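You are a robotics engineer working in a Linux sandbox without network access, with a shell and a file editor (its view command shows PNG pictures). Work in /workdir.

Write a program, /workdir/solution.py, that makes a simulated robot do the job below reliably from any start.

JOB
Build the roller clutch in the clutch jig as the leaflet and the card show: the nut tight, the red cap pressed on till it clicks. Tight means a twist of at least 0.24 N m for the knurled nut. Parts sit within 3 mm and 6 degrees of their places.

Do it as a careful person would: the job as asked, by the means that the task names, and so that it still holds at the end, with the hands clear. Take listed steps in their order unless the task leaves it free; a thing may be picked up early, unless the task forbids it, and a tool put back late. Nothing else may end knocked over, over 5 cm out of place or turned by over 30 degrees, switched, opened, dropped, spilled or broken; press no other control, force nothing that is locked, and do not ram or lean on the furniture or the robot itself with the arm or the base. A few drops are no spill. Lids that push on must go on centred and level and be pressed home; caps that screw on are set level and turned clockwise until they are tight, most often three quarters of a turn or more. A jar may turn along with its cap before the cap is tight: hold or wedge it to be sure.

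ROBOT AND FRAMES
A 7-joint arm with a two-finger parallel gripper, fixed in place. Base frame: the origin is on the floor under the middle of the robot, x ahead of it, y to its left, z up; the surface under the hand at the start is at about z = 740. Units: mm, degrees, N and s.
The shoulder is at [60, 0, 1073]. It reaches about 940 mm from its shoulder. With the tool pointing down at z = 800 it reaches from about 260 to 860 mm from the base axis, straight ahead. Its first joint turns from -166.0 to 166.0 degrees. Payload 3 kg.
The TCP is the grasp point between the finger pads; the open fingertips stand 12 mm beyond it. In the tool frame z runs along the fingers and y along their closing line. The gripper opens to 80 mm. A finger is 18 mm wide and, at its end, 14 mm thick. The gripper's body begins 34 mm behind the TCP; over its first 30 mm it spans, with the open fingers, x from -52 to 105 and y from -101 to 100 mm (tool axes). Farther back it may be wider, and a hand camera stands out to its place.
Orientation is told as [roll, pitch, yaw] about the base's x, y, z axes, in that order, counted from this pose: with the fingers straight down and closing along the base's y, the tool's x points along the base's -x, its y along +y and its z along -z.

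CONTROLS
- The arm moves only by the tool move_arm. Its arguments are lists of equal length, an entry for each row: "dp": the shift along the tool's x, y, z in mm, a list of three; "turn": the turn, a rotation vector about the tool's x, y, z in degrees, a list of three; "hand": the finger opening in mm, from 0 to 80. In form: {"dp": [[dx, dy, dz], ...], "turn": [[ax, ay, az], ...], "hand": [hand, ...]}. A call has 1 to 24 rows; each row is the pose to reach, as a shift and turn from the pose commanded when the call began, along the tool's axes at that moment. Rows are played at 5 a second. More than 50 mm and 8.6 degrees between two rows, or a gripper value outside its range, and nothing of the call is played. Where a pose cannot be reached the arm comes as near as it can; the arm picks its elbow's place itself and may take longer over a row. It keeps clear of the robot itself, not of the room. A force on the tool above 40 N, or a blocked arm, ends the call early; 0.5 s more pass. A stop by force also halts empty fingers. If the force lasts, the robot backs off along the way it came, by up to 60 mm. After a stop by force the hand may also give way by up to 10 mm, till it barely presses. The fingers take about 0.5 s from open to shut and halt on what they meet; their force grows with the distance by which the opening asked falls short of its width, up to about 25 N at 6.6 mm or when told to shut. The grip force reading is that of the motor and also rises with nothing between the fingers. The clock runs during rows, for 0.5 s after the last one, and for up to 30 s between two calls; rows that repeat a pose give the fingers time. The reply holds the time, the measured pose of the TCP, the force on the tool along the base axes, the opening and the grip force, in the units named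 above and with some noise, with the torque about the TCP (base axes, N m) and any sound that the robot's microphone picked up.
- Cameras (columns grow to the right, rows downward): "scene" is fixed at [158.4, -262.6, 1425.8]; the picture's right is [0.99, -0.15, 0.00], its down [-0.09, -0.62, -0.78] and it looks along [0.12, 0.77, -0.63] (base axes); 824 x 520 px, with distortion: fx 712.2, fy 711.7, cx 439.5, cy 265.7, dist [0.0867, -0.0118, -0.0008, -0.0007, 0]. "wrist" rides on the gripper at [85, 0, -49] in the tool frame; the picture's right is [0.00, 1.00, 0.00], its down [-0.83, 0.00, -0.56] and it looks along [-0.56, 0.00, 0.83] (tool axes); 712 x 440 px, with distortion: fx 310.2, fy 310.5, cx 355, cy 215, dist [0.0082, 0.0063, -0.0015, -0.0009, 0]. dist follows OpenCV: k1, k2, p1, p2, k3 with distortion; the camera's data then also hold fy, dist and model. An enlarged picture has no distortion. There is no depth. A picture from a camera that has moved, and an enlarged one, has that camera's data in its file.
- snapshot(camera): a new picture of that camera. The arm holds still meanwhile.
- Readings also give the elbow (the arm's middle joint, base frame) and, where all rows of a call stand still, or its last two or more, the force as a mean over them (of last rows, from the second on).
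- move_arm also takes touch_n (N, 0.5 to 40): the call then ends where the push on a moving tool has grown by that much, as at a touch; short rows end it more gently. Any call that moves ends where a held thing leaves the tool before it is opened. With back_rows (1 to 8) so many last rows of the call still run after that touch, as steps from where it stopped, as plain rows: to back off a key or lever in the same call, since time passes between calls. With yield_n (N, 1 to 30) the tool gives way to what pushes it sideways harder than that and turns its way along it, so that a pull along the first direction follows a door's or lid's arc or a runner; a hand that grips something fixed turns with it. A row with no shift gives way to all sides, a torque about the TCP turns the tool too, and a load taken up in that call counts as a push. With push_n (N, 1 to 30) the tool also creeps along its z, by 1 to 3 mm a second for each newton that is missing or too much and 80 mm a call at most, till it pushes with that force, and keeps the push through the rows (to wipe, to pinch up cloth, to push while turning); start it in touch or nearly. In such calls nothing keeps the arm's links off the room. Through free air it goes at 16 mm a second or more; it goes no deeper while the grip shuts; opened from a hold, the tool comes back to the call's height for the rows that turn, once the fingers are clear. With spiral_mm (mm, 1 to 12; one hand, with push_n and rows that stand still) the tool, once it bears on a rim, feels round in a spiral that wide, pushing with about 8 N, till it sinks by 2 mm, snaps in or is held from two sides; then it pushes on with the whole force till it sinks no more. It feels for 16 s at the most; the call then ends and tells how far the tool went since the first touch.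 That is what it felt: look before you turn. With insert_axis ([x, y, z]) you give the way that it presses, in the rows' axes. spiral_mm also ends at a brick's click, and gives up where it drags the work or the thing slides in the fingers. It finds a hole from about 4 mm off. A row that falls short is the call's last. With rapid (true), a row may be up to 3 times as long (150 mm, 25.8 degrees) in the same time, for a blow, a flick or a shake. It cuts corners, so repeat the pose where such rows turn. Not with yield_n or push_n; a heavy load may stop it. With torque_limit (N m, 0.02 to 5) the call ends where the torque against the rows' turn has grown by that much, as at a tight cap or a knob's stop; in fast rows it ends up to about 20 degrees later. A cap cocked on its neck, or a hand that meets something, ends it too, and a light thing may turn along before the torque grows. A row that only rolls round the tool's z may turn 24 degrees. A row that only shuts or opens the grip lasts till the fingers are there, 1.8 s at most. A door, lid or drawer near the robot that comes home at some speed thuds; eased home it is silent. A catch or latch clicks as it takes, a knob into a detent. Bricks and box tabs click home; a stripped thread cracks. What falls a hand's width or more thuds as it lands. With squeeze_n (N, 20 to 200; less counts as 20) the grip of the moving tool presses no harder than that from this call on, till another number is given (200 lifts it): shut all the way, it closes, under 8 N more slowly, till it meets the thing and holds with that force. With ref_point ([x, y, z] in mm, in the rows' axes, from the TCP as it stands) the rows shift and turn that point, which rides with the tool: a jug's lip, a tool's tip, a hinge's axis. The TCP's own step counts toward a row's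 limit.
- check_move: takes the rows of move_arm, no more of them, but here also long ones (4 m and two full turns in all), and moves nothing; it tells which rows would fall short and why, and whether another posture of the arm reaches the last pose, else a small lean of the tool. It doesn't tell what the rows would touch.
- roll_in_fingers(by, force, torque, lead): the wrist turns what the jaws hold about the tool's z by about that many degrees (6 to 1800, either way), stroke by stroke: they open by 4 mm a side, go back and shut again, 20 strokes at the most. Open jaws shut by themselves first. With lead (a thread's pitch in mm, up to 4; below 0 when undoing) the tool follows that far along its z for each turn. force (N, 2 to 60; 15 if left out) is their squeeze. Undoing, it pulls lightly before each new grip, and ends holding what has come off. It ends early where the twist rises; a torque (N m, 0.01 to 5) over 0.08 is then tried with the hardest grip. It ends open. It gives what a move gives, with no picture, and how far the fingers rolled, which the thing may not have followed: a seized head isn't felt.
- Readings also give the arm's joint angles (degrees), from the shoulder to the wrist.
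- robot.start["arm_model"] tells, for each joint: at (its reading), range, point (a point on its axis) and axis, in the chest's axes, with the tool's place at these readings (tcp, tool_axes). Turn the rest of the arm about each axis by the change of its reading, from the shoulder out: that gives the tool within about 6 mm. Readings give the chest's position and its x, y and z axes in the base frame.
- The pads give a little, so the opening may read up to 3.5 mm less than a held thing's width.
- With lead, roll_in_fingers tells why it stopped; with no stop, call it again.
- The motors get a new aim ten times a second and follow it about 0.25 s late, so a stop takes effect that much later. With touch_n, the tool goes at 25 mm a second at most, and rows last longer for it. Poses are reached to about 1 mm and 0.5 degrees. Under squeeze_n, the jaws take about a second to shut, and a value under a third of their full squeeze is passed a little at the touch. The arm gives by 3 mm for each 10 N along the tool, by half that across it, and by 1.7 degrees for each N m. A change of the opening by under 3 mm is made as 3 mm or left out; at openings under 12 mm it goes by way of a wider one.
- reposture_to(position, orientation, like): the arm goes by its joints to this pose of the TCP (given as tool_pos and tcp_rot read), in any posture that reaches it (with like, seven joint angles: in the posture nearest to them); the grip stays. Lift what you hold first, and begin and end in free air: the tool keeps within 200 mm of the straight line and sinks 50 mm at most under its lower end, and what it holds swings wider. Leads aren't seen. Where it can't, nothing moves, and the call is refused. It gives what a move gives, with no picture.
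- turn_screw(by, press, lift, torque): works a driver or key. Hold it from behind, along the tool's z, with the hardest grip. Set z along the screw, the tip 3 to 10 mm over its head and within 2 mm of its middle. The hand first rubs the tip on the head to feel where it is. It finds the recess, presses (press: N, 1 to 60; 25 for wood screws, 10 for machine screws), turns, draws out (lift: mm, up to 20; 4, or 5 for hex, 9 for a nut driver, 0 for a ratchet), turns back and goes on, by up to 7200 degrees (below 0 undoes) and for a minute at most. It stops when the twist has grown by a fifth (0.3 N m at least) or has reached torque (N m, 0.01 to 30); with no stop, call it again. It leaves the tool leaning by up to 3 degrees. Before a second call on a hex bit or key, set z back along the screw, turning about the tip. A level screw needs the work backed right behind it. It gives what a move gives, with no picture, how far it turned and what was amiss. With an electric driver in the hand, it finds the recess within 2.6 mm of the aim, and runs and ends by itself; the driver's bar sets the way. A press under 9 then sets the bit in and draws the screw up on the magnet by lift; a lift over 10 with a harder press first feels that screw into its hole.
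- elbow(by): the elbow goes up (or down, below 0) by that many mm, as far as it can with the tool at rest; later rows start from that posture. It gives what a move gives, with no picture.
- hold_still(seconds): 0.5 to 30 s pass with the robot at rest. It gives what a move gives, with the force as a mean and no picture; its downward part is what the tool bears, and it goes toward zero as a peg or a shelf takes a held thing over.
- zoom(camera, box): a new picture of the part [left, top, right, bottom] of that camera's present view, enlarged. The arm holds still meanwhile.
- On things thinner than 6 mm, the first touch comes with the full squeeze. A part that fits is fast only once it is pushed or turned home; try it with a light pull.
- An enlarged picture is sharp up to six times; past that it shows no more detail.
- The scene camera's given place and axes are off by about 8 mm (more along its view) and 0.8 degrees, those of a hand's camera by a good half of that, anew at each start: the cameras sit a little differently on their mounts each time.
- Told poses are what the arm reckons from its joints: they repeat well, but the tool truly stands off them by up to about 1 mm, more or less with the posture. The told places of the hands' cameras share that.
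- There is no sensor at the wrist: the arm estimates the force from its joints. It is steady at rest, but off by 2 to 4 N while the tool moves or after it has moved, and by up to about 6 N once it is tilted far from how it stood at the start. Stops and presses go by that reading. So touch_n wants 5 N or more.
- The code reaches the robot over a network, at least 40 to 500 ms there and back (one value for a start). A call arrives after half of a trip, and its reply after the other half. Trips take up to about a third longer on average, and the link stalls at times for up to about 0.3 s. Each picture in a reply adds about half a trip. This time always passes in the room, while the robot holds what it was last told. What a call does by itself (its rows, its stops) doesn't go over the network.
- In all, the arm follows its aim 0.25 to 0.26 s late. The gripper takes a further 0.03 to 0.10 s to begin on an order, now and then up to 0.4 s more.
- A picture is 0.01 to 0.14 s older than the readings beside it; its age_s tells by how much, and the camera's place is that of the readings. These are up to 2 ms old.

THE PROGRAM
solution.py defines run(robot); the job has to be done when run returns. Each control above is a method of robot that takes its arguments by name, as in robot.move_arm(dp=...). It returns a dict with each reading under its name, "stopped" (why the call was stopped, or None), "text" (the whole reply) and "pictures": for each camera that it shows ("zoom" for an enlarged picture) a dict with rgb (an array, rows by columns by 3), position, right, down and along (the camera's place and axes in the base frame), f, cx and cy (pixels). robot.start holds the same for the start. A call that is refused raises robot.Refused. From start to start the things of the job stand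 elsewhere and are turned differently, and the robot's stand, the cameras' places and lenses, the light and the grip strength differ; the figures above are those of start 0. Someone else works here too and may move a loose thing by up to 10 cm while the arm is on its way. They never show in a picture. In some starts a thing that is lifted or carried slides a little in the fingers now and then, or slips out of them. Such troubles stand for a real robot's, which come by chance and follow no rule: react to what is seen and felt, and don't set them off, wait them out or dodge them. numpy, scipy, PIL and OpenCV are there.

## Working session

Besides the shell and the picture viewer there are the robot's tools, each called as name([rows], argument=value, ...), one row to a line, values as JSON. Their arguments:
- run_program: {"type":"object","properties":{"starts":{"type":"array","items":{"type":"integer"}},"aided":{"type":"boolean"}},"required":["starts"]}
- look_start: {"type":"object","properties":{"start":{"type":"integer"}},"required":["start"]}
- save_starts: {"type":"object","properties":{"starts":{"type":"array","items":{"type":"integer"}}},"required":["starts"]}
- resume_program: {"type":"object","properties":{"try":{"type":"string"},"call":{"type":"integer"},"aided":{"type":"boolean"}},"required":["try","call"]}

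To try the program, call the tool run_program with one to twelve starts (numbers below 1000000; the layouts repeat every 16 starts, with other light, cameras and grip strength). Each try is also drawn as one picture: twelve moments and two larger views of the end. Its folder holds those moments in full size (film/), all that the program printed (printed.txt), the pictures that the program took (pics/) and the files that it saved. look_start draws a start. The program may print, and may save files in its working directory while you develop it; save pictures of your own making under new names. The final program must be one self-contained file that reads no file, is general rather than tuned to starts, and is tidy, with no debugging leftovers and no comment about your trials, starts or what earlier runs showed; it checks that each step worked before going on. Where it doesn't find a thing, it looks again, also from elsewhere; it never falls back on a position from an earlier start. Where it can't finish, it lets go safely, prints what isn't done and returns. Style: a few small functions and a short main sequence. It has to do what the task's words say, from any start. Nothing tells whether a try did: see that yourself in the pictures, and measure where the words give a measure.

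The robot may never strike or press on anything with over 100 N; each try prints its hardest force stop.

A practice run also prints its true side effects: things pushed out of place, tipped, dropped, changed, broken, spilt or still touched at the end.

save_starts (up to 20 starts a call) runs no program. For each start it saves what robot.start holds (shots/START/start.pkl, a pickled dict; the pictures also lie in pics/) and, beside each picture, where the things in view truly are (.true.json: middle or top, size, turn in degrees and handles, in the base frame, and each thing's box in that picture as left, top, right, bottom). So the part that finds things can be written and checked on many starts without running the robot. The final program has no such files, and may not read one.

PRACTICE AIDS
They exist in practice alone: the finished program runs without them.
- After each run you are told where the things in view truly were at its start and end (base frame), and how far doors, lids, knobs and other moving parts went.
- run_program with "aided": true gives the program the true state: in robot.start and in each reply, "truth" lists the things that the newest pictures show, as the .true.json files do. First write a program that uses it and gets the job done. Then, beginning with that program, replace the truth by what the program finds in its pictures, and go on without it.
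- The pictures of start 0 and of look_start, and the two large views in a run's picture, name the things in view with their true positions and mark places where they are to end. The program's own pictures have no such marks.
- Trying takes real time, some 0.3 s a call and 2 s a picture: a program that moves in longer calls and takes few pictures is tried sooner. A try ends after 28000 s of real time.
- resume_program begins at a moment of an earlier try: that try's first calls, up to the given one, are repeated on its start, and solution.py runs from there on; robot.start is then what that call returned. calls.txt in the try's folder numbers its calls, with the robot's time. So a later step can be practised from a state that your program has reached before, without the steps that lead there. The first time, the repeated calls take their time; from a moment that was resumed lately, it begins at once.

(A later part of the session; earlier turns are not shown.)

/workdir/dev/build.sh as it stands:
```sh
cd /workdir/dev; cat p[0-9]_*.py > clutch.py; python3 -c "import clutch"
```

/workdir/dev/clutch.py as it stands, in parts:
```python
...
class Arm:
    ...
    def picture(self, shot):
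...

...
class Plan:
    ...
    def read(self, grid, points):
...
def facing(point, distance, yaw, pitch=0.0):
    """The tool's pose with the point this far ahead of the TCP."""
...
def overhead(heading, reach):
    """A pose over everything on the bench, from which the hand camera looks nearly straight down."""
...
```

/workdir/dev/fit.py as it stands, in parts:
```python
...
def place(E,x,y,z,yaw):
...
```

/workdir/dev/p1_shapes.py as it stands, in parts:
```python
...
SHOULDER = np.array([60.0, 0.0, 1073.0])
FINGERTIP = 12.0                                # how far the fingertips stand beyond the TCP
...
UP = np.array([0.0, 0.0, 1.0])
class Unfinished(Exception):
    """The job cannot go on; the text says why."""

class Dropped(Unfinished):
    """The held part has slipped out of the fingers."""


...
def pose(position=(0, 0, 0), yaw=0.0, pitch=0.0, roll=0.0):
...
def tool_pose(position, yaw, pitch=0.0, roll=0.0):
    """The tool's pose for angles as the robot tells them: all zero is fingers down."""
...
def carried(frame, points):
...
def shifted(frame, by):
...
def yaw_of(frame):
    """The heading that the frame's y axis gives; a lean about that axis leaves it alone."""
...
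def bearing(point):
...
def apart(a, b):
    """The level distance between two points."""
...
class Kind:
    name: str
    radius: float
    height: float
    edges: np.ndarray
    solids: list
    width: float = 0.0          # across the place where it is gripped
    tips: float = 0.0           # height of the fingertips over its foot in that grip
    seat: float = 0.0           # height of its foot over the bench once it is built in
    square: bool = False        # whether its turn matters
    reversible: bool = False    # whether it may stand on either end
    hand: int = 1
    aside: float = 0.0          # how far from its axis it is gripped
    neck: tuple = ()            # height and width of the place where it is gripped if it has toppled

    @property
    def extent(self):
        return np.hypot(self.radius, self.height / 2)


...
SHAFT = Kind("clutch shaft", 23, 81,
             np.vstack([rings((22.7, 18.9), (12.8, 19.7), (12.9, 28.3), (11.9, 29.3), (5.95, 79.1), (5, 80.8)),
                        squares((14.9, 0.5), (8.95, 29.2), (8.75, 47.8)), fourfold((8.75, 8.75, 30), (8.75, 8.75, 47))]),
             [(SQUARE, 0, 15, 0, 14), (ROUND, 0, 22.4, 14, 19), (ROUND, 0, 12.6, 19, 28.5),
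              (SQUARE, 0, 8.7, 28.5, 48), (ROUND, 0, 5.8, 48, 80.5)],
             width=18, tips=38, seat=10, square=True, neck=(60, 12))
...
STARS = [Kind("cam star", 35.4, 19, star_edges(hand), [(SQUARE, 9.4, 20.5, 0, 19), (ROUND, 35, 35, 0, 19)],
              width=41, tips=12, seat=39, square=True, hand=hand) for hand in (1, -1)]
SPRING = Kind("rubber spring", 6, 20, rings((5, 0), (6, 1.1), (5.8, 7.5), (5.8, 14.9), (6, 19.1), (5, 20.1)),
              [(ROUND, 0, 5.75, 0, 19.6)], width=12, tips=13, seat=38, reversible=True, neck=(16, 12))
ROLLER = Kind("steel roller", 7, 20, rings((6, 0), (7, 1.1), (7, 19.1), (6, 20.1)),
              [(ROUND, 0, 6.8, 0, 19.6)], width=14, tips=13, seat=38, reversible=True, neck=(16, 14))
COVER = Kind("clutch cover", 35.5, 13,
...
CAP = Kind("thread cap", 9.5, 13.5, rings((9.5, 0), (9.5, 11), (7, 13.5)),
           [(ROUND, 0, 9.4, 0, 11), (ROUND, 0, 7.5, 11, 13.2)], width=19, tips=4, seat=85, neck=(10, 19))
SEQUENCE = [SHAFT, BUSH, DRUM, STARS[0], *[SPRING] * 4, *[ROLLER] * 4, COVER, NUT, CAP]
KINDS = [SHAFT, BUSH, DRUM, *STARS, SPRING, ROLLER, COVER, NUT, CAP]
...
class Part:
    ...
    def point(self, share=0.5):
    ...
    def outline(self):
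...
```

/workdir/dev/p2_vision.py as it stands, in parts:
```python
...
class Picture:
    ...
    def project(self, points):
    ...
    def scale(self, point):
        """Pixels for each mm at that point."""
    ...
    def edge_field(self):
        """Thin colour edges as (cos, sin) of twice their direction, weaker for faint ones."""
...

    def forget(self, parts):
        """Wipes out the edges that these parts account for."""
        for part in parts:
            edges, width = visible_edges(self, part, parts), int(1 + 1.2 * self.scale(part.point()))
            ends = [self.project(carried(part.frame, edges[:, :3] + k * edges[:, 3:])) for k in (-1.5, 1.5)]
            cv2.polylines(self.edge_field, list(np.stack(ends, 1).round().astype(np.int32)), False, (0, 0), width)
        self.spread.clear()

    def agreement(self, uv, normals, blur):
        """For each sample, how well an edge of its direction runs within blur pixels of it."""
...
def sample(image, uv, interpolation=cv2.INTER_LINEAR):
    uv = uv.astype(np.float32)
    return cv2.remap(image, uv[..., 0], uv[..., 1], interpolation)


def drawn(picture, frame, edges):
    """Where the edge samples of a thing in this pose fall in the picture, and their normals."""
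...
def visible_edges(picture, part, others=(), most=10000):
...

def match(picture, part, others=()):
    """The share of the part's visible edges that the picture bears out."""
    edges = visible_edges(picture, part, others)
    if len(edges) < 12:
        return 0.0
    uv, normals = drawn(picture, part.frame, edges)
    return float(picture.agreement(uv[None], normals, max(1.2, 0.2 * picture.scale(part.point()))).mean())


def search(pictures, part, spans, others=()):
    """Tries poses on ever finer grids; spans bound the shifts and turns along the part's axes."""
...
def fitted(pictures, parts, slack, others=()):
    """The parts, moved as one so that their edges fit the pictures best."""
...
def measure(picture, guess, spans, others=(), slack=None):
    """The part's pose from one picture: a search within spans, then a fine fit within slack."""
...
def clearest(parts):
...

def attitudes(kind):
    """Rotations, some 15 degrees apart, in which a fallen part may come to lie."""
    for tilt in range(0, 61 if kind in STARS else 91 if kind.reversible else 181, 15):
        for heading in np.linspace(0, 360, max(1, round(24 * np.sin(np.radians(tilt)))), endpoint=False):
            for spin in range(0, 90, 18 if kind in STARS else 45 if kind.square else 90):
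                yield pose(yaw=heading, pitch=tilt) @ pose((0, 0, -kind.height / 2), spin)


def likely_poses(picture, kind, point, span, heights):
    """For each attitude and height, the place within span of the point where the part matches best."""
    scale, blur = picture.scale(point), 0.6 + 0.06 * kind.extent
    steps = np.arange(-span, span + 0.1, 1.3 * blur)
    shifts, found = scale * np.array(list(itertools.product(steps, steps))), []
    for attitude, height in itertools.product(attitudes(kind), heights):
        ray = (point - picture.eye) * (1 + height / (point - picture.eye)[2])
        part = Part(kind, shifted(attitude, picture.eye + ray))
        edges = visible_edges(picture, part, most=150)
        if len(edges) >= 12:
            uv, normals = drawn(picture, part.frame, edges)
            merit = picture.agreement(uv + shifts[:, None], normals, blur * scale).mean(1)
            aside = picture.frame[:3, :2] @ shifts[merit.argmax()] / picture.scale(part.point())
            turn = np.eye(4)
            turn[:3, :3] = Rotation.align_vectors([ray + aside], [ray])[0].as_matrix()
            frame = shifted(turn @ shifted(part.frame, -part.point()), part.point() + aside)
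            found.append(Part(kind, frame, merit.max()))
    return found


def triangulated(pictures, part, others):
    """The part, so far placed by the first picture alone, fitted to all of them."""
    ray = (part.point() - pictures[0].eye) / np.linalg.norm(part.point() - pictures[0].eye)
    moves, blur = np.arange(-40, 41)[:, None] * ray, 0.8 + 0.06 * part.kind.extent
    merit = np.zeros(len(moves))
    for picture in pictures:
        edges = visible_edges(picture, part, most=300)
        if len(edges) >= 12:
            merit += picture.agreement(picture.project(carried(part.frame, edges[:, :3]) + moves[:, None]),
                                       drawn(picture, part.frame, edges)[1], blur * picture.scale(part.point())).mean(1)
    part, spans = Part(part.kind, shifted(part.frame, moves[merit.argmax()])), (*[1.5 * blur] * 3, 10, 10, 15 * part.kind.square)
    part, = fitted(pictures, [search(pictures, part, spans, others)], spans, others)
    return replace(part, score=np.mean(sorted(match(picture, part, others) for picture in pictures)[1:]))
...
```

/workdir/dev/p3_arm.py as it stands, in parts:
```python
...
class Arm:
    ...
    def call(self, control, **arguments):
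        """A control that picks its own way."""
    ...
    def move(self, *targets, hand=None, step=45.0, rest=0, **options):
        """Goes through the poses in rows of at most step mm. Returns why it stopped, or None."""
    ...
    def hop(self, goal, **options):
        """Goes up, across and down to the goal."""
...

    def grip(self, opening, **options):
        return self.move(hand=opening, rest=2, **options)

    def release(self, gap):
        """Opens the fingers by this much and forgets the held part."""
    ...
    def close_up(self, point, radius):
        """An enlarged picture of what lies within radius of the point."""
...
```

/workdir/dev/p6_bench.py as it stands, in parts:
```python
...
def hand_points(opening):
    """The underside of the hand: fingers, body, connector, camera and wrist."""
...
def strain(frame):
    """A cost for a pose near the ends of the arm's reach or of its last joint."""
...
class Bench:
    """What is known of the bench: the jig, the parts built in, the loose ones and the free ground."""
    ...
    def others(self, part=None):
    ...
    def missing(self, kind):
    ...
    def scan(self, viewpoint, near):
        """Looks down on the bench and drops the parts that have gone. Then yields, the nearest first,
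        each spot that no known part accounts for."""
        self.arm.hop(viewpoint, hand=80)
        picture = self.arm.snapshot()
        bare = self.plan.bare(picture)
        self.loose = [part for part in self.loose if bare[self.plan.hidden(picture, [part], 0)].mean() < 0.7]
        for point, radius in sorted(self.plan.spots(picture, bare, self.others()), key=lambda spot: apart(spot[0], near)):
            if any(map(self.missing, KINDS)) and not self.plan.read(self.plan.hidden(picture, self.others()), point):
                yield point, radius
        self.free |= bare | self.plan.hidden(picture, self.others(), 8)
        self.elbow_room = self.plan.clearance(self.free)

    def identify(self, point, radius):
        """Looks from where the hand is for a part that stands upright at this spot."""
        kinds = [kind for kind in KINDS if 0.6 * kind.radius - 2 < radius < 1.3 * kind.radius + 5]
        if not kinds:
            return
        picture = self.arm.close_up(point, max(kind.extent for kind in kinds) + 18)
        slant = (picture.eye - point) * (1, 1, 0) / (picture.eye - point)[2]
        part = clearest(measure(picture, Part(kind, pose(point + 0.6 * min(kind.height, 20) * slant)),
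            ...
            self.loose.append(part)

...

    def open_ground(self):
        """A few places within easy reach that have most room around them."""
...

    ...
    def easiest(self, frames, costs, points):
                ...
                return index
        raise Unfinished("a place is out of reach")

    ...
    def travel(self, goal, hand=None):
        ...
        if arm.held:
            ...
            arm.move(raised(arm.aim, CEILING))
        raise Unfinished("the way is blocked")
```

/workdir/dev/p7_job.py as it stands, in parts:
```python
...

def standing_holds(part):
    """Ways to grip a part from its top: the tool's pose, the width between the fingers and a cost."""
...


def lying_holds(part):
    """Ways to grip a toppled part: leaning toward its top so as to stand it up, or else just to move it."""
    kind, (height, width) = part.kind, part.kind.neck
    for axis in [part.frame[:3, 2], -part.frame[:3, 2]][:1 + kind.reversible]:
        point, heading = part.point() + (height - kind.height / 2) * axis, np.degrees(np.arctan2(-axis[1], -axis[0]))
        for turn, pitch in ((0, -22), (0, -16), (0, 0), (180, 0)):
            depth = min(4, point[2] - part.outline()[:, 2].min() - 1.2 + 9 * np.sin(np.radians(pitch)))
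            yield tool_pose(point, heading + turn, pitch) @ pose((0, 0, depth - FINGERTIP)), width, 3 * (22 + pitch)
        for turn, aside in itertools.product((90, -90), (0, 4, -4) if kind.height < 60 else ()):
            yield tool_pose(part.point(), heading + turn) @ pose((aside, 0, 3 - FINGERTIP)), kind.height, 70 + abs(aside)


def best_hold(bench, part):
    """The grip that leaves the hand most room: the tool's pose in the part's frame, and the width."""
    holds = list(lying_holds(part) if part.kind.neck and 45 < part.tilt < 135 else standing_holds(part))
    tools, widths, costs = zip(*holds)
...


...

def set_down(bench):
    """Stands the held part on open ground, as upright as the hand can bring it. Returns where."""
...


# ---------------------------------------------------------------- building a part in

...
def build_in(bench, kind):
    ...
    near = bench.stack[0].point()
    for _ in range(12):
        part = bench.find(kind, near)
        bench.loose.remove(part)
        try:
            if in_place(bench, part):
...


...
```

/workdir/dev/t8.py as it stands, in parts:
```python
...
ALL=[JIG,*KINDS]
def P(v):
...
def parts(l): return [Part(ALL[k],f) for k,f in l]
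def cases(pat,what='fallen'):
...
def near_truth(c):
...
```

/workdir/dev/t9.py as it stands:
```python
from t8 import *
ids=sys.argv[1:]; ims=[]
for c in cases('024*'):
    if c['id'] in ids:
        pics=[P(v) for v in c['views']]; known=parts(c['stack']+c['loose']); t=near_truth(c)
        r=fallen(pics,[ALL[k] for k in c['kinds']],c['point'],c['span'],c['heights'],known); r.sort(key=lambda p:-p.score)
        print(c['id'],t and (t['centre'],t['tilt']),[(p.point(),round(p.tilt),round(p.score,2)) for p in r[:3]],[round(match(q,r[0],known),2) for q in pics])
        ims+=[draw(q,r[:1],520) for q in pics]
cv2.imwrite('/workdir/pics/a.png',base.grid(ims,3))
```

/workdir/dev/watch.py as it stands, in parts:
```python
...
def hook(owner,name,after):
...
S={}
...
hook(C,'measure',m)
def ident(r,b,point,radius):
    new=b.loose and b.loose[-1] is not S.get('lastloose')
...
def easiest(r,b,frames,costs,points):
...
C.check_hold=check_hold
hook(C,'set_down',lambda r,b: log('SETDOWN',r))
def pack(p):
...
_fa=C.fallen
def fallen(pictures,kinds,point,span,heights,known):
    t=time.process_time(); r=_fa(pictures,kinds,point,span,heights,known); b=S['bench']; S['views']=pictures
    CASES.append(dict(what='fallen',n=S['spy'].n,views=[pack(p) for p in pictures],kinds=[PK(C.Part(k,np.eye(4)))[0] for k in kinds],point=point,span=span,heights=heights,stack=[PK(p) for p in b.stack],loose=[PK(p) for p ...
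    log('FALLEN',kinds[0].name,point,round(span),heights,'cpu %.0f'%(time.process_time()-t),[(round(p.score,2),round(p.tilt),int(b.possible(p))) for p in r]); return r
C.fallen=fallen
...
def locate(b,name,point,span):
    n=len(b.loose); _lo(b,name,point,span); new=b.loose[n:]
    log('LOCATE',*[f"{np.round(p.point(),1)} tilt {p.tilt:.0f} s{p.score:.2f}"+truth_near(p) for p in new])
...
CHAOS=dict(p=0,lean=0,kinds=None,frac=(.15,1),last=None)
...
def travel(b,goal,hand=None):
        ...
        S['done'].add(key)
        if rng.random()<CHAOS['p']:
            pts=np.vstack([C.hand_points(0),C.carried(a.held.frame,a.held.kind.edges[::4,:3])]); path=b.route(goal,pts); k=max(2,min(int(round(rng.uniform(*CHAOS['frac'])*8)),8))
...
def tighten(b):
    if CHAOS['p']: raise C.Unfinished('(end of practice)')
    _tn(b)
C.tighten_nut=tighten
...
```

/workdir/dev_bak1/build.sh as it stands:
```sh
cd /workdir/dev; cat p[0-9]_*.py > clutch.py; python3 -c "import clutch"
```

```bash
cd /workdir/dev; python3 - <<'E'
import re
s=open('p2_vision.py').read()
a=s.index('def attitudes(kind):')
s=s[:a]+'''def attitudes(kind):
    """Rotations, some 15 degrees apart, in which a fallen part may come to lie."""
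    for tilt in range(0, 61 if kind in STARS else 91 if kind.reversible else 181, 15):
        for heading in np.linspace(0, 360, max(1, round(24 * np.sin(np.radians(tilt)))), endpoint=False):
            for spin in range(0, 90, 18 if kind in STARS else 45 if kind.square else 90):
                yield pose(yaw=heading, pitch=tilt) @ pose((0, 0, -kind.height / 2), spin)


def merits(picture, part, moves, blur):
    """How well the picture bears the part out, to within blur mm, after each of these moves."""
    edges = visible_edges(picture, part, most=150)
    if len(edges) < 12:
        return np.zeros(len(moves))
    uv = picture.project(carried(part.frame, edges[:, :3]) + moves[:, None])
    return picture.agreement(uv, drawn(picture, part.frame, edges)[1], blur * picture.scale(part.point())).mean(1)


def likely_poses(picture, kind, point, span, heights, blur):
    """For each attitude and height, the place within span of the point where the part matches best."""
    steps = np.arange(-span, span + 0.1, 1.3 * blur)
    moves = np.array(list(itertools.product(steps, steps))) @ picture.frame[:3, :2].T
    for attitude, height in itertools.product(attitudes(kind), heights):
        ray = (point - picture.eye) * (1 + height / (point - picture.eye)[2])
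        part = Part(kind, shifted(attitude, picture.eye + ray))
        merit = merits(picture, part, moves, blur)
        yield Part(kind, shifted(part.frame, moves[merit.argmax()]), merit.max())


def triangulated(pictures, part, blur):
    """The part, so far placed by the first picture alone, slid along its ray to where the others show it."""
    ray = (part.point() - pictures[0].eye) / np.linalg.norm(part.point() - pictures[0].eye)
    moves = np.arange(-30, 30, blur)[:, None] * ray
    merit = np.mean([merits(picture, part, moves, blur) for picture in pictures], 0)
    return Part(part.kind, shifted(part.frame, moves[merit.argmax()]), merit.max())


def fallen(pictures, kinds, point, span, heights, known):
    """The best fits for a part that lies anyhow near the point, among the known parts."""
    wiped, blur = [picture.without(known) for picture in pictures], 0.6 + 0.06 * kinds[0].extent
    guesses = [guess for kind in kinds for guess in likely_poses(wiped[0], kind, point, span, heights, blur)]
    guesses = [triangulated(wiped, guess, blur) for guess in sorted(guesses, key=lambda guess: -guess.score)[:250]]
    spans = (*[1.5 * blur] * 3, 12, 12, 15 * kinds[0].square)
    for guess in sorted(guesses, key=lambda guess: -guess.score)[:6]:
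        part, = fitted(pictures, [search(pictures, guess, spans, known)], spans, known)
        yield replace(part, score=np.mean([match(picture, part, known, 0.35) for picture in pictures]))
'''
s=s.replace('''    def forget(self, parts):
        """Wipes out the edges that these parts account for."""
        for part in parts:
            edges, width = visible_edges(self, part, parts), int(1 + 1.2 * self.scale(part.point()))
            ends = [self.project(carried(part.frame, edges[:, :3] + k * edges[:, 3:])) for k in (-1.5, 1.5)]
            cv2.polylines(self.edge_field, list(np.stack(ends, 1).round().astype(np.int32)), False, (0, 0), width)
        self.spread.clear()
''','''    def without(self, parts):
        """The picture with those edges wiped out that these parts account for."""
        wiped = copy.copy(self)
        wiped.edge_field, wiped.spread = self.edge_field.copy(), {}
        for part in parts:
            edges, width = visible_edges(self, part, parts), int(1 + 1.2 * self.scale(part.point()))
            ends = [self.project(carried(part.frame, edges[:, :3] + k * edges[:, 3:])) for k in (-1.5, 1.5)]
            cv2.polylines(wiped.edge_field, list(np.stack(ends, 1).round().astype(np.int32)), False, (0, 0), width)
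        return wiped
''')
s=s.replace('''    uv = uv.astype(np.float32)
    return cv2.remap(image, uv[..., 0], uv[..., 1], interpolation)
''','''    blocks = np.array_split(uv.astype(np.float32), 1 + len(uv) // 30000)
    return np.concatenate([cv2.remap(image, block, None, interpolation) for block in blocks])
''')
s=s.replace('''def match(picture, part, others=()):
    """The share of the part's visible edges that the picture bears out."""''','''def match(picture, part, others=(), blur=0.2):
    """The share of the part's visible edges that the picture bears out, to within blur mm."""''').replace("max(1.2, 0.2 * picture.scale(part.point()))","max(1.2, blur * picture.scale(part.point()))")
open('p2_vision.py','w').write(s)
s=open('p1_shapes.py').read()
s=s.replace("(5.8, 7.5), (5.8, 14.9)","(5.4, 6.7), (5.4, 13.6)")
open('p1_shapes.py','w').write(s)
E
sh build.sh
cat > t10.py <<'E'
from t8 import *
from multiprocessing import Pool
cv2.setNumThreads(1)
def one(c):
    t0=time.time(); pics=[P(v) for v in c['views']]; known=parts(c['stack']+c['loose']); t=near_truth(c)
    r=sorted(fallen(pics,[ALL[k] for k in c['kinds']],c['point'],c['span'],c['heights'],known),key=lambda p:-p.score); p=r[0]
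    T=[t for t in c['truth'] if 'centre' in t]; n=min(T,key=lambda t:np.linalg.norm(t['centre']-p.point())) if T else dict(centre=[0,0,0],name='-',tilt=0)
    d=np.linalg.norm(n['centre']-p.point()); ok=t is not None and np.linalg.norm(t['centre']-p.point())<2.5 and abs(min(t['tilt'],180-t['tilt'] if p.kind.reversible else 999)-p.tilt)<8
    return f"{c['id'][3:]} {p.kind.name[-4:]} {int(c['span'])} T{t and t['tilt']} {'ok' if ok else 'BAD' if t else 'none'} {p.score:.2f}"+('' if ok else f" t{p.tilt:.0f} ({n['name'][-4:]} {d:.0f})")+f" {time.time()-t0:.0f}s"
if __name__=='__main__':
    cs=[c for c in cases(sys.argv[1]) if len(sys.argv)<3 or eval(sys.argv[2])]
    with Pool(2) as pool: print(' | '.join(pool.map(one,cs,1)))
E
time OMP_NUM_THREADS=1 python3 t10.py '024*' "near_truth(c) is not None" | fold -w 220
```

```text
s10#85 bush 25 T0 ok 0.92 11s | s10#134 drum 41 T0 ok 0.75 8s | s10#178 star 35 T0 ok 0.66 20s | s10#257 ring 18 T90 ok 0.69 7s | s10#280 ring 18 T90 ok 0.65 7s | s10#308 ring 18 T0 ok 0.84 6s | s10#350 ring 18 T90 ok 0.
58 7s | s10#588 ring 18 T90 ok 0.59 7s | s10#649 ring 18 T90 ok 0.58 8s | s10#684 ring 18 T90 ok 0.57 6s | s10#709 ring 18 T90 ok 0.54 7s | s10#768 ring 18 T90 ok 0.63 7s | s10#803 ring 18 T90 ok 0.57 7s | s10#838 ring 1
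8 T90 ok 0.65 7s | s11#109 drum 41 T8 ok 0.75 10s | s11#133 drum 41 T0 ok 0.75 10s | s11#175 star 35 T0 ok 0.58 19s | s11#238 ring 18 T90 ok 0.65 7s | s11#276 ring 18 T90 ok 0.71 6s | s11#289 ring 18 T90 ok 0.68 8s | s11
#303 ring 18 T90 ok 0.59 6s | s11#350 ring 18 T90 ok 0.65 7s | s11#397 ring 18 T90 ok 0.67 6s | s13#91 bush 25 T0 ok 0.80 8s | s13#137 drum 41 T0 ok 0.79 9s | s13#194 star 35 T0 ok 0.59 19s | s13#250 ring 55 T59 ok 0.59 
17s | s13#273 ring 18 T0 ok 0.88 6s | s13#317 ring 18 T90 ok 0.55 7s | s13#341 ring 55 T90 ok 0.54 10s | s13#364 ring 18 T90 ok 0.53 7s | s13#387 ring 55 T90 ok 0.48 9s | s13#410 ring 18 T90 ok 0.55 8s | s13#432 ring 55 
T90 ok 0.50 9s | s13#454 ring 18 T180 ok 0.81 7s | s13#495 ring 18 T90 ok 0.64 6s | s13#518 ring 18 T90 ok 0.67 7s | s13#543 ring 18 T0 ok 0.84 6s | s13#587 ring 18 T90 ok 0.60 7s | s13#635 ring 18 T90 ok 0.60 7s | s13#6
62 ring 18 T90 ok 0.65 7s | s13#685 ring 18 T0 ok 0.79 7s | s13#718 ller 18 T90 ok 0.60 7s | s13#764 ller 18 T90 ok 0.62 8s | s13#803 ller 18 T90 ok 0.60 7s | s13#819 ller 18 T0 ok 0.87 5s | s13#835 ller 18 T90 ok 0.66 6
s | s13#845 ller 18 T0 ok 0.85 5s | s13#863 ller 18 T90 ok 0.67 6s | s13#879 ller 18 T90 ok 0.62 6s | s13#894 ller 18 T0 ok 0.83 5s | s13#908 ller 18 T0 ok 0.82 5s | s13#923 ller 18 T0 ok 0.86 5s | s13#940 ller 18 T90 ok
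 0.66 6s | s13#957 ller 18 T90 ok 0.61 6s | s13#970 ller 18 T90 ok 0.65 6s | s13#984 ller 18 T0 ok 0.86 6s | s13#1003 ller 18 T90 ok 0.67 6s | s13#1013 ller 18 T0 ok 0.86 6s | s13#1032 ller 18 T90 ok 0.59 6s | s13#1059 l
ler 18 T0 ok 0.88 5s | s13#1071 ller 18 T90 ok 0.59 6s
real	4m1.223s
user	7m50.345s
sys	0m4.333s
```

```bash
cd /workdir/dev; time OMP_NUM_THREADS=1 python3 t10.py '024*' "near_truth(c) is None" | sed 's/TNone none //g' | fold -w 220
```

```text
s10#361 ring 18 0.53 t7 (ller 3) 6s | s10#384 ring 18 0.54 t7 (ller 3) 7s | s10#407 ring 18 0.43 t90 (ller 2) 6s | s10#418 ring 18 0.54 t8 (ller 3) 5s | s10#440 ring 18 0.31 t61 (ller 6) 6s | s10#451 ring 18 0.50 t3 (lle
r 2) 5s | s10#474 ring 18 0.52 t3 (ller 2) 5s | s10#490 ring 18 0.53 t3 (ller 3) 5s | s10#505 ring 18 0.51 t3 (ller 2) 6s | s10#520 ring 18 0.54 t5 (ller 3) 5s | s10#544 ring 18 0.53 t8 (ller 3) 5s | s10#567 ring 18 0.31
 t63 (ller 4) 6s | s10#578 ring 18 0.47 t90 (ller 1) 5s | s10#599 ring 55 0.26 t64 (ller 6) 7s | s10#610 ring 65 0.34 t89 (ring 1) 18s | s10#628 ring 18 0.44 t89 (ller 2) 6s | s10#639 ring 18 0.32 t29 (ller 7) 6s | s10#6
63 ring 18 0.46 t89 (ller 1) 6s | s10#673 ring 18 0.30 t61 (ller 6) 7s | s10#698 ring 18 0.37 t30 (ller 8) 7s | s10#727 ring 18 0.36 t28 (ller 7) 5s | s10#748 ring 18 0.34 t62 (ller 6) 7s | s10#758 ring 18 0.32 t60 (ller
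 6) 6s | s10#781 ring 18 0.46 t90 (ller 2) 7s | s10#792 ring 18 0.33 t64 (ller 9) 5s | s10#816 ring 18 0.42 t90 (ller 2) 5s | s10#827 ring 18 0.45 t90 (ller 2) 7s | s11#248 ring 55 0.31 t31 (ring 6) 10s | s11#259 ring 65
 0.24 t71 (ring 11) 20s | s11#314 ring 18 0.50 t8 (ller 2) 6s | s11#340 ring 18 0.29 t26 (ller 7) 6s | s11#360 ring 55 0.22 t9 (ller 9) 8s | s11#371 ring 65 0.30 t13 (ring 54) 21s | s11#387 ring 18 0.44 t90 (ller 2) 6s |
 s13#183 star 35 0.40 t52 (bush 49) 13s | s13#240 ring 18 0.42 t87 (ller 3) 7s | s13#330 ring 18 0.40 t36 (ller 3) 7s | s13#376 ring 18 0.35 t46 (ller 3) 7s | s13#422 ring 18 0.48 t90 (ller 3) 8s | s13#599 ring 18 0.44 t
90 (ller 2) 8s | s13#610 ring 55 0.45 t40 (ring 53) 15s | s13#621 ring 65 0.44 t21 (ring 54) 24s | s13#648 ring 18 0.46 t90 (ller 2) 7s | s13#728 ller 55 0.52 t84 (ring 54) 12s | s13#738 ller 65 0.54 t84 (ring 54) 16s | 
s13#775 ller 55 0.46 t32 (ring 61) 15s | s13#786 ller 65 0.59 t84 (ring 58) 17s
real	3m28.526s
user	6m39.611s
sys	0m3.508s
```

```bash
cd /workdir/dev; sed -i "s/r=fallen(pics,\[ALL\[k\] for k in c\['kinds'\]\],c\['point'\],c\['span'\],c\['heights'\],known);/r=list(fallen(pics,[ALL[k] for k in c['kinds']],c['point'],c['span'],c['heights'],known));/" t9.py; python3 t9.py '024s13#786' '024s13#775' '024s13#387' | cut -c1-300
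```

```text
024s13#387 ([258.0, 397.0, 746.0], 90) [(array([258.4, 397.2, 746.9]), 90, np.float64(0.48)), (array([258.4, 397.3, 746.8]), 90, np.float64(0.48)), (array([258.4, 397.1, 746.8]), 90, np.float64(0.48))] [0.45, 0.47, 0.54]
024s13#775 None [(array([219.3, 566.4, 739.9]), 32, np.float64(0.46)), (array([223.3, 567.6, 742. ]), 20, np.float64(0.45)), (array([217.6, 568.2, 739.9]), 24, np.float64(0.44))] [0.46, 0.43, 0.48]
024s13#786 None [(array([201.5, 586. , 746.9]), 84, np.float64(0.59)), (array([202.3, 587.1, 748.9]), 78, np.float64(0.53)), (array([198.6, 583. , 740.8]), 8, np.float64(0.44))] [0.56, 0.56, 0.64]
```

View /workdir/pics/a.png

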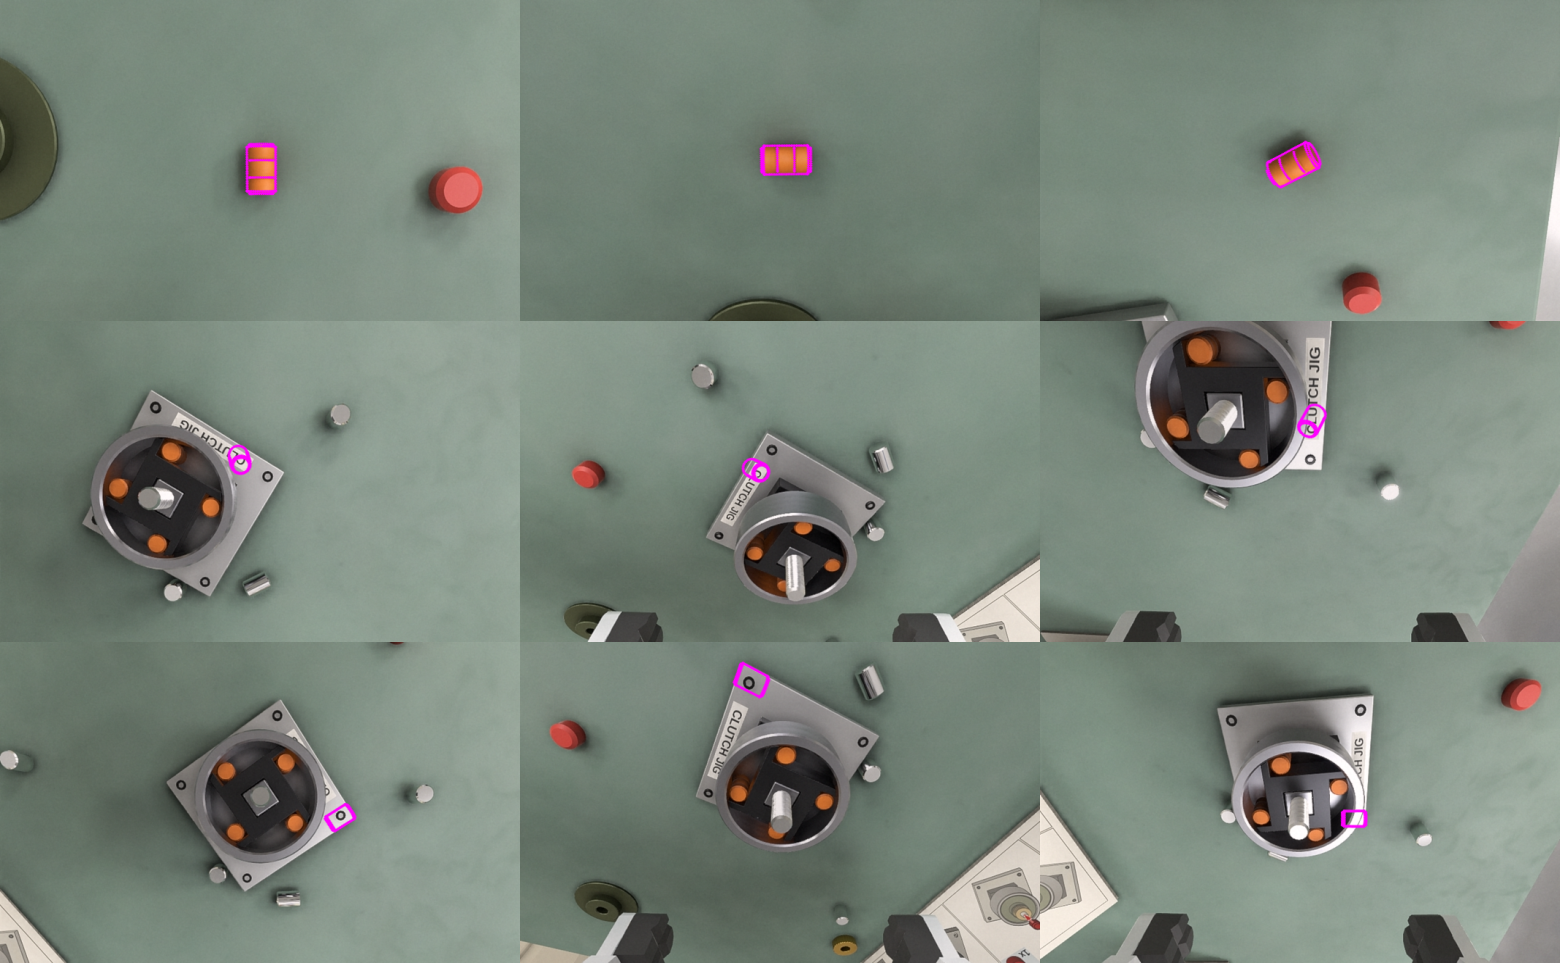

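```bash
cd /workdir/runs; for d in 022* 023* 024*; do echo -n "$d "; grep -o "j3 [-0-9.]*" $d/log.txt | awk '{v=$2; if(v>M)M=v; if(v<m)m=v; a[NR]=v} END{printf "%d %d :",m,M; for(i=1;i<=NR;i+=int(NR/12)+1) printf " %d",a[i]; print ""}'; done; grep -h "check_move" 024_start10/log.txt | grep "fall short" | head -3 | cut -c1-600
```

```text
022_start1 -15 42 : 0 4 11 18 20 20 16 6 10 23 27 22
022_start2 -144 9 : -15 -20 -12 -26 -41 -36 -40 -48 -39 -50 -1 0
022_start4 -22 25 : -1 -1 13 -10 -10 -1 12 0 12 10 -15 0
022_start6 -3 37 : -1 12 5 22 16 13 5 15 10 8 11 25
023_start10 -22 10 : 2 -2 -4 -3 -4 -5 -4 -3 -3 -3 -4
023_start5 -17 26 : 0 11 11 -2 -1 0 -1 7 5 25 26 24
023_start6 -30 33 : -1 5 19 -10 -18 -18 -19 -18 -11 -18 27 9
023_start7 -37 24 : 0 -11 -10 -3 -11 -16 -20 -15 -30 -34 8 -3
023_start8 -2 136 : -1 9 18 24 23 7 40 58 46 128 107 124
023_start9 -4 38 : 0 8 14 15 6 17 15 19 25 19 -3 5
024_start10 -75 141 : 2 11 -7 -9 -10 -35 -28 3 14 47 55 117
024_start11 -17 142 : 9 -8 -4 5 0 -6 -4 124 109 136 116 97
024_start12 -25 5 : 2 -24 5 -23 -11 -9 -15 -25
024_start13 -23 158 : 0 11 27 32 61 49 127 126 134 130 125 117
  #121 check_move {'n': 9, 'd': [-171.5, 57.2, 140.7], 'h': 80.0} would fall short: row 4 (row 4: the arm is stretched; short by 9.0 mm and 5.0 degrees; another posture of the arm reaches the last pose)
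  #126 check_move {'n': 9, 'd': [46.8, 0.0, 65.0], 'h': 80.0} would fall short: row 7, 8, 9 (row 7: joint 7 at its end (1 is at the shoulder); short by 1.0 mm and 55.0 degrees; another posture of the arm reaches the last pose)
  #174 check_move {'n': 9, 'd': [-0.0, -0.0, 0.0], 'h': 80.0} would fall short: row 8, 9 (row 8: the arm would meet the robot's body; short by 0.0 mm and 110.0 degrees; another posture of the arm reaches the last pose)
```

```bash
cd /workdir/dev; python3 - <<'E'
def sub(f,*pairs):
    s=open(f).read()
    for a,b in pairs:
        assert s.count(a)==1,(f,a,s.count(a)); s=s.replace(a,b)
    open(f,'w').write(s)
def cut(f,start,end,new):
    s=open(f).read(); a=s.index(start); b=s.index(end,a) if end else len(s); open(f,'w').write(s[:a]+new+s[b:])
open('ed.py','w').write('''def sub(f,*pairs):
    s=open(f).read()
    for a,b in pairs:
        assert s.count(a)==1,(f,a,s.count(a)); s=s.replace(a,b)
    open(f,'w').write(s)
def cut(f,start,end,new):
    s=open(f).read(); a=s.index(start); b=s.index(end,a) if end else len(s); open(f,'w').write(s[:a]+new+s[b:])
''')
sub('p1_shapes.py',
 ('''class Dropped(Unfinished):''','''class OutOfReach(Unfinished):
    """The hand cannot get to a place."""


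class Dropped(Unfinished):'''),
 ('''    neck: tuple = ()            # height and width of the place where it is gripped if it has toppled
''','''    neck: tuple = ()            # height and width of the place where it is gripped if it has toppled
    warmth: tuple = (-1, 1)     # bounds on how much redder than blue its middle looks
'''),
 ("reversible=True, neck=(16, 12))","reversible=True, neck=(16, 12), warmth=(0.3, 1))"),
 ("reversible=True, neck=(16, 14))","reversible=True, neck=(16, 14), warmth=(-1, 0.3))"),
 ("seat=85, neck=(10, 19))","seat=85, neck=(10, 19), warmth=(0.3, 1))"))
cut('p2_vision.py','def fallen(',None,'''def colour_fits(pictures, part):
    colours = np.array([sample(picture.smooth, picture.project(part.point()[None, None]))[0, 0] for picture in pictures])
    warmth = np.median((colours[:, 0] - colours[:, 2]) / (colours[:, 0] + colours[:, 2] + 1))
    return part.kind.warmth[0] <= warmth <= part.kind.warmth[1]


def fallen(pictures, kinds, point, span, heights, known, possible):
    """The best fit for a part that lies anyhow near the point, among the known parts."""
    pictures, blur = [picture.without(known) for picture in pictures], 0.6 + 0.06 * kinds[0].extent
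    guesses = [guess for kind in kinds for guess in likely_poses(pictures[0], kind, point, span, heights, blur)]
    guesses = [triangulated(pictures, guess, blur) for guess in clearest_first(guesses)[:250]]
    guesses = [guess for guess in guesses if possible(guess, 3 * blur) and colour_fits(pictures, guess)]
    spans, fits = (*[1.5 * blur] * 3, 12, 12, 15 * kinds[0].square), []
    for guess in clearest_first(guesses)[:6]:
        part, = fitted(pictures, [search(pictures, guess, spans, known)], spans, known)
        fits.append(replace(part, score=np.mean([match(picture, part, known, 0.35) for picture in pictures])))
    return clearest(part for part in fits if possible(part, 2.5))
''')
sub('p2_vision.py',('''def attitudes(kind):''','''def clearest_first(parts):
    return sorted(parts, key=lambda part: -part.score)


def attitudes(kind):'''))
sub('p3_arm.py',('''    def grip(self, opening''','''    def unwind(self):
        """Brings the elbow back over the shoulder if it has wandered aside."""
        if abs(self.reply["joint angles"][2]) > 45:
            heading = bearing(self.aim[:3, 3])
            self.hop(shifted(overhead(heading, 0), UP * 40))
            with contextlib.suppress(self.robot.Refused):
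                self.call("reposture_to", position=self.reply["tool_pos"], orientation=self.reply["tcp_rot"],
                          like=[float(heading), 0, 0, 150, 0, 30, 0])

    def grip(self, opening'''))
sub('p6_bench.py',
 ("mean() < 0.7]","mean() < 0.9]"),
 ('raise Unfinished("a place is out of reach")','raise OutOfReach("a place is out of reach")'),
 ('raise Unfinished("the way is blocked")','raise OutOfReach("the way is blocked")'))
cut('p6_bench.py','    def identify(','    def open_ground','''    def identify(self, point, radius, sought=None):
        """Looks from where the hand is for an upright part at this spot. Returns whether it has noted one.

        A part that is being sought may have fallen askew, so it is left for a closer look.
        """
        kinds = [kind for kind in KINDS if 0.6 * kind.radius - 2 < radius < 1.3 * kind.radius + 5]
        if not kinds:
            return False
        picture = self.arm.close_up(point, max(kind.extent for kind in kinds) + 18)
        slant = (picture.eye - point) * (1, 1, 0) / (picture.eye - point)[2]
        part = clearest(measure(picture, Part(kind, pose(point + 0.6 * min(kind.height, 20) * slant)),
                                (10, 10, 0, 0, 0, 45 * kind.square), self.others()) for kind in kinds)
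        if part.score > 0.45 and part.kind.name != sought and self.possible(part, 2.5) and colour_fits([picture], part):
            self.loose.append(part)
        return part in self.loose

    def locate(self, name, point, span):
        """Looks from three sides for a part that may lie anyhow, and on anything, within span of the point."""
        kinds, pictures, asides = [kind for kind in KINDS if kind.name == name], [], np.arange(-180, 180, 30)
        heaps = [part.point(1)[2] - self.table for part in self.others() if apart(part.point(), point) < span + 10]
        heights = np.arange(0, max(heaps, default=0) + 15, 28)
        point = point * (1, 1, 0) + UP * (self.table + min(kinds[0].radius, kinds[0].height / 2) + heights.mean())
        self.arm.unwind()
        for turn, pitch, distance in ((0, 24, 170), (-90, 0, 115), (90, 0, 115)):
            frames = [facing(point, distance, bearing(point) + turn + aside, pitch) for aside in asides]
            self.travel(frames[self.easiest(frames, 0.15 * np.abs(asides), hand_points(80))], hand=80)
            pictures.append(self.arm.close_up(point, span + kinds[0].extent + 0.4 * heights[-1]))
        part = fallen(pictures, kinds, point, span, heights - heights.mean(), self.others(), self.possible)
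        if part and part.score > 0.44:
            if part.tilt < 5:
                part.frame = pose(part.point() - UP * part.kind.height / 2, yaw_of(part.frame))
            height = (part.point(0)[2] if part.standing else part.outline()[:, 2].min()) - self.table
            self.loose.append(Part(part.kind, shifted(part.frame, -UP * height * (height < 2))))

    def possible(self, part, tolerance):
        """Whether a part can lie so, with the bench and the known parts where they are."""
        points = part.outline()
        return (points[:, 2].min() > self.table - tolerance
                and all(other.distance(points).min() > -tolerance for other in self.stack)
                and all(np.linalg.norm(other.point() - part.point()) > 8 for other in self.loose))

    def find(self, kind, near):
        """A loose part of this kind. If one is missing, it looks again: first near, then all over."""
        middle, tried = self.stack[0].point(), []
        views = [overhead(bearing(near), apart(near, SHOULDER))]
        views += [overhead(bearing(middle) + turn, reach) for reach in (560, 440, 660) for turn in (0, -22, -44, 22, 44)]
        for viewpoint in views:
            if not self.missing(kind):
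                break
            places = [(point, 10 + 0.7 * kind.extent) for point, radius in self.scan(viewpoint, near)
                      if all(apart(point, other) > 12 for other in tried)
                      and not self.identify(point, radius, kind.name) and radius < kind.extent + 8]
            for point, span in places[:3] + [(near, 55), (middle, 65)] * (viewpoint is views[0]):
                if self.missing(kind):
                    tried.append(point)
                    with contextlib.suppress(OutOfReach):
                        self.locate(kind.name, point, span)
        for part in self.loose[::-1]:
            if part.kind.name == kind.name:
                return part
        raise Unfinished(f"the {kind.name} was not found")

''')
cut('p7_job.py','def lying_holds(','def best_hold','''def lying_holds(part):
    """Ways to grip a toppled part: best leaning toward its top so as to stand it up, or else just to move it."""
    kind, (height, width), floor = part.kind, part.kind.neck, part.outline()[:, 2].min()
    for axis in [part.frame[:3, 2], -part.frame[:3, 2]][:1 + kind.reversible]:
        neck, heading = part.point() + (height - kind.height / 2) * axis, np.degrees(np.arctan2(-axis[1], -axis[0]))
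        grips = [(neck, turn, 0, width) for turn in (0, 180)]
        grips += [(part.point(), turn, aside, kind.height) for turn in (90, -90) for aside in (0, 4, -4) if kind is not SHAFT]
        for (point, turn, aside, across), pitch in itertools.product(grips, (-22, -16, 0, 16, 32, 44)):
            tip = carried(pose(point, heading + turn), (aside, 0, -4))
            tip[2] = max(tip[2], floor + 1.2 + 9 * abs(np.sin(np.radians(pitch))))
            cost = 3 * (22 + pitch) if turn == 0 and pitch < 0 else 70 + 0.3 * abs(pitch) + abs(aside)
            yield tool_pose(tip, heading + turn, pitch) @ pose((0, 0, -FINGERTIP)), across, cost


''')
cut('p7_job.py','def set_down(','# ---------------------------------------------------------------- building','''def stances(held, points):
    """The tool's poses, at each pitch that clears the ground, with the held part resting at the origin."""
    for pitch in sorted(range(-24, 91, 2), key=abs):
        part = Part(held.kind, tool_pose((0, 0, 0), 0, pitch) @ held.frame)
        tool = tool_pose(-part.point() * (1, 1, 0) - UP * part.outline()[:, 2].min(), 0, pitch)
        if carried(tool, points)[:, 2].min() > 0.6 or pitch == 0:
            yield tool, Part(held.kind, tool @ held.frame)


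def set_down(bench):
    """Stands the held part on open ground, or else lays it where it can be stood up next. Returns where."""
    arm, points = bench.arm, hand_points(bench.arm.width + 12)
    tool, part = min(stances(arm.held, points), key=lambda stance: round(min(3 * stance[1].tilt, 80 + abs(90 - stance[1].tilt))))
    grip = next(lying_holds(part))[0] if toppled(part) else tool
    spots = [pose(place, bearing(place) + turn) for place in bench.open_ground() for turn in range(-180, 180, 30)]
    spot = spots[bench.easiest([spot @ grip for spot in spots], [strain(spot @ tool) for spot in spots], points)]
    bench.travel(shifted(spot @ tool, UP * 20))
    arm.move(shifted(spot @ tool, -UP), step=2, touch_n=6)
    arm.release(12)
    arm.move(shifted(arm.aim, UP * 75), step=15)
    return spot[:3, 3]


''')
sub('p7_job.py',("lying_holds(part) if part.kind.neck and 45 < part.tilt < 135 else","lying_holds(part) if toppled(part) else"),
 ('def standing_holds(part):','''def toppled(part):
    return part.kind.neck and 45 < part.tilt < 135


def standing_holds(part):'''),
 ('''    for _ in range(12):
        part = bench.find(kind, near)
''','''    for _ in range(12):
        part = bench.find(kind, near)
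        bench.arm.unwind()
'''))
sub('watch.py',
 ("def ident(r,b,point,radius):","def ident(r,b,point,radius,sought=None):"),
 ("def fallen(pictures,kinds,point,span,heights,known):","def fallen(pictures,kinds,point,span,heights,known,possible):"),
 ("r=_fa(pictures,kinds,point,span,heights,known);","r=_fa(pictures,kinds,point,span,heights,known,possible);"),
 ("[(round(p.score,2),round(p.tilt),int(b.possible(p))) for p in r]","r and (round(r.score,2),round(r.tilt))"),
 ("    n=len(b.loose); _lo","    n=len(b.loose); S['views']=[]; _lo"))
sub('t10.py',("    r=sorted(fallen(pics,[ALL[k] for k in c['kinds']],c['point'],c['span'],c['heights'],known),key=lambda p:-p.score); p=r[0]\n",
"""    b=Bench.__new__(Bench); b.stack,b.loose=parts(c['stack']),parts(c['loose']); b.table=b.stack[0].frame[2,3]
    p=fallen(pics,[ALL[k] for k in c['kinds']],c['point'],c['span'],c['heights'],known,b.possible)
    if p is None: return f"{c['id'][3:]} {'MISS' if t else '-'}"
"""))
E
sh build.sh; time OMP_NUM_THREADS=1 python3 t10.py '024*' "c['span']>20 or c['n']%3==0" | sed 's/TNone none //g' | fold -w 220
```

```text
s10#85 bush 25 T0 ok 0.92 8s | s10#134 drum 41 T0 ok 0.75 7s | s10#178 star 35 T0 ok 0.66 17s | s10#384 - | s10#474 - | s10#567 - | s10#588 ring 18 T90 ok 0.58 6s | s10#599 - | s10#610 ring 65 0.33 t82 (ring 1) 19s | s10
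#639 - | s10#663 - | s10#684 ring 18 T90 ok 0.54 6s | s10#768 ring 18 T90 ok 0.59 5s | s10#792 - | s10#816 - | s11#109 drum 41 T8 ok 0.70 9s | s11#133 drum 41 T0 ok 0.75 6s | s11#175 star 35 T0 ok 0.58 16s | s11#248 ring
 55 0.21 t72 (ring 6) 10s | s11#259 ring 65 0.23 t39 (ring 15) 16s | s11#276 ring 18 T90 ok 0.71 5s | s11#303 ring 18 T90 ok 0.59 5s | s11#360 - | s11#371 ring 65 0.17 t62 (ring 14) 16s | s11#387 - | s13#91 bush 25 T0 ok
 0.79 7s | s13#137 drum 41 T0 ok 0.76 4s | s13#183 - | s13#194 star 35 T0 ok 0.59 16s | s13#240 - | s13#250 ring 55 T59 ok 0.42 12s | s13#273 ring 18 T0 ok 0.88 5s | s13#330 - | s13#341 ring 55 T90 ok 0.54 9s | s13#387 r
ing 55 T90 ok 0.48 6s | s13#432 ring 55 T90 ok 0.50 6s | s13#495 ring 18 T90 ok 0.65 5s | s13#543 ring 18 T0 ok 0.84 5s | s13#610 ring 55 0.18 t75 (ring 16) 10s | s13#621 - | s13#648 - | s13#728 ller 55 0.21 t89 (ring 26
) 13s | s13#738 ller 65 0.32 t80 (ller 16) 13s | s13#775 ller 55 0.26 t36 (ring 40) 14s | s13#786 ller 65 0.32 t79 (ller 19) 14s | s13#819 ller 18 T0 ok 0.87 5s | s13#879 ller 18 T90 ok 0.62 5s | s13#894 ller 18 T0 ok 0.
83 4s | s13#957 ller 18 T90 ok 0.61 5s | s13#984 ller 18 T0 ok 0.86 6s | s13#1032 ller 18 T90 ok 0.59 6s | s13#1059 ller 18 T0 ok 0.88 4s | s13#1071 ller 18 T90 ok 0.60 5s
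real	3m17.026s
user	6m22.082s
sys	0m6.383s
```

```bash
cd /workdir/dev; sed -i 's/part.score > 0.44:/part.score > 0.38:/' p6_bench.py; sh build.sh; python3 - <<'E'
from ed import *
sub('watch.py',("""    if CHAOS['p']: raise C.Unfinished('(end of practice)')
""","""    if CHAOS['last']: raise C.Unfinished('(end of practice)')
"""),
("        if rng.random()<CHAOS['p']:","        if rng.random()<CHAOS.get(a.held.kind.name.split()[-1],CHAOS['p']):"),
("hook(C,'set_down'","hook(C.Arm,'unwind',lambda r,a: S['spy'].n>CHAOS.get('calls',9999) and 1/0)\nhook(C,'set_down'"))
E
cat > /workdir/solution.py <<'E'
import sys; sys.path.insert(0,'/workdir/dev')
from watch import run, CHAOS
CHAOS.update(p=0.0, shaft=0.4, spring=0.2, roller=0.25, cover=0.4, nut=0.4, cap=0.5, lean=0.6, calls=800)
E
```

```text
(no output)
```

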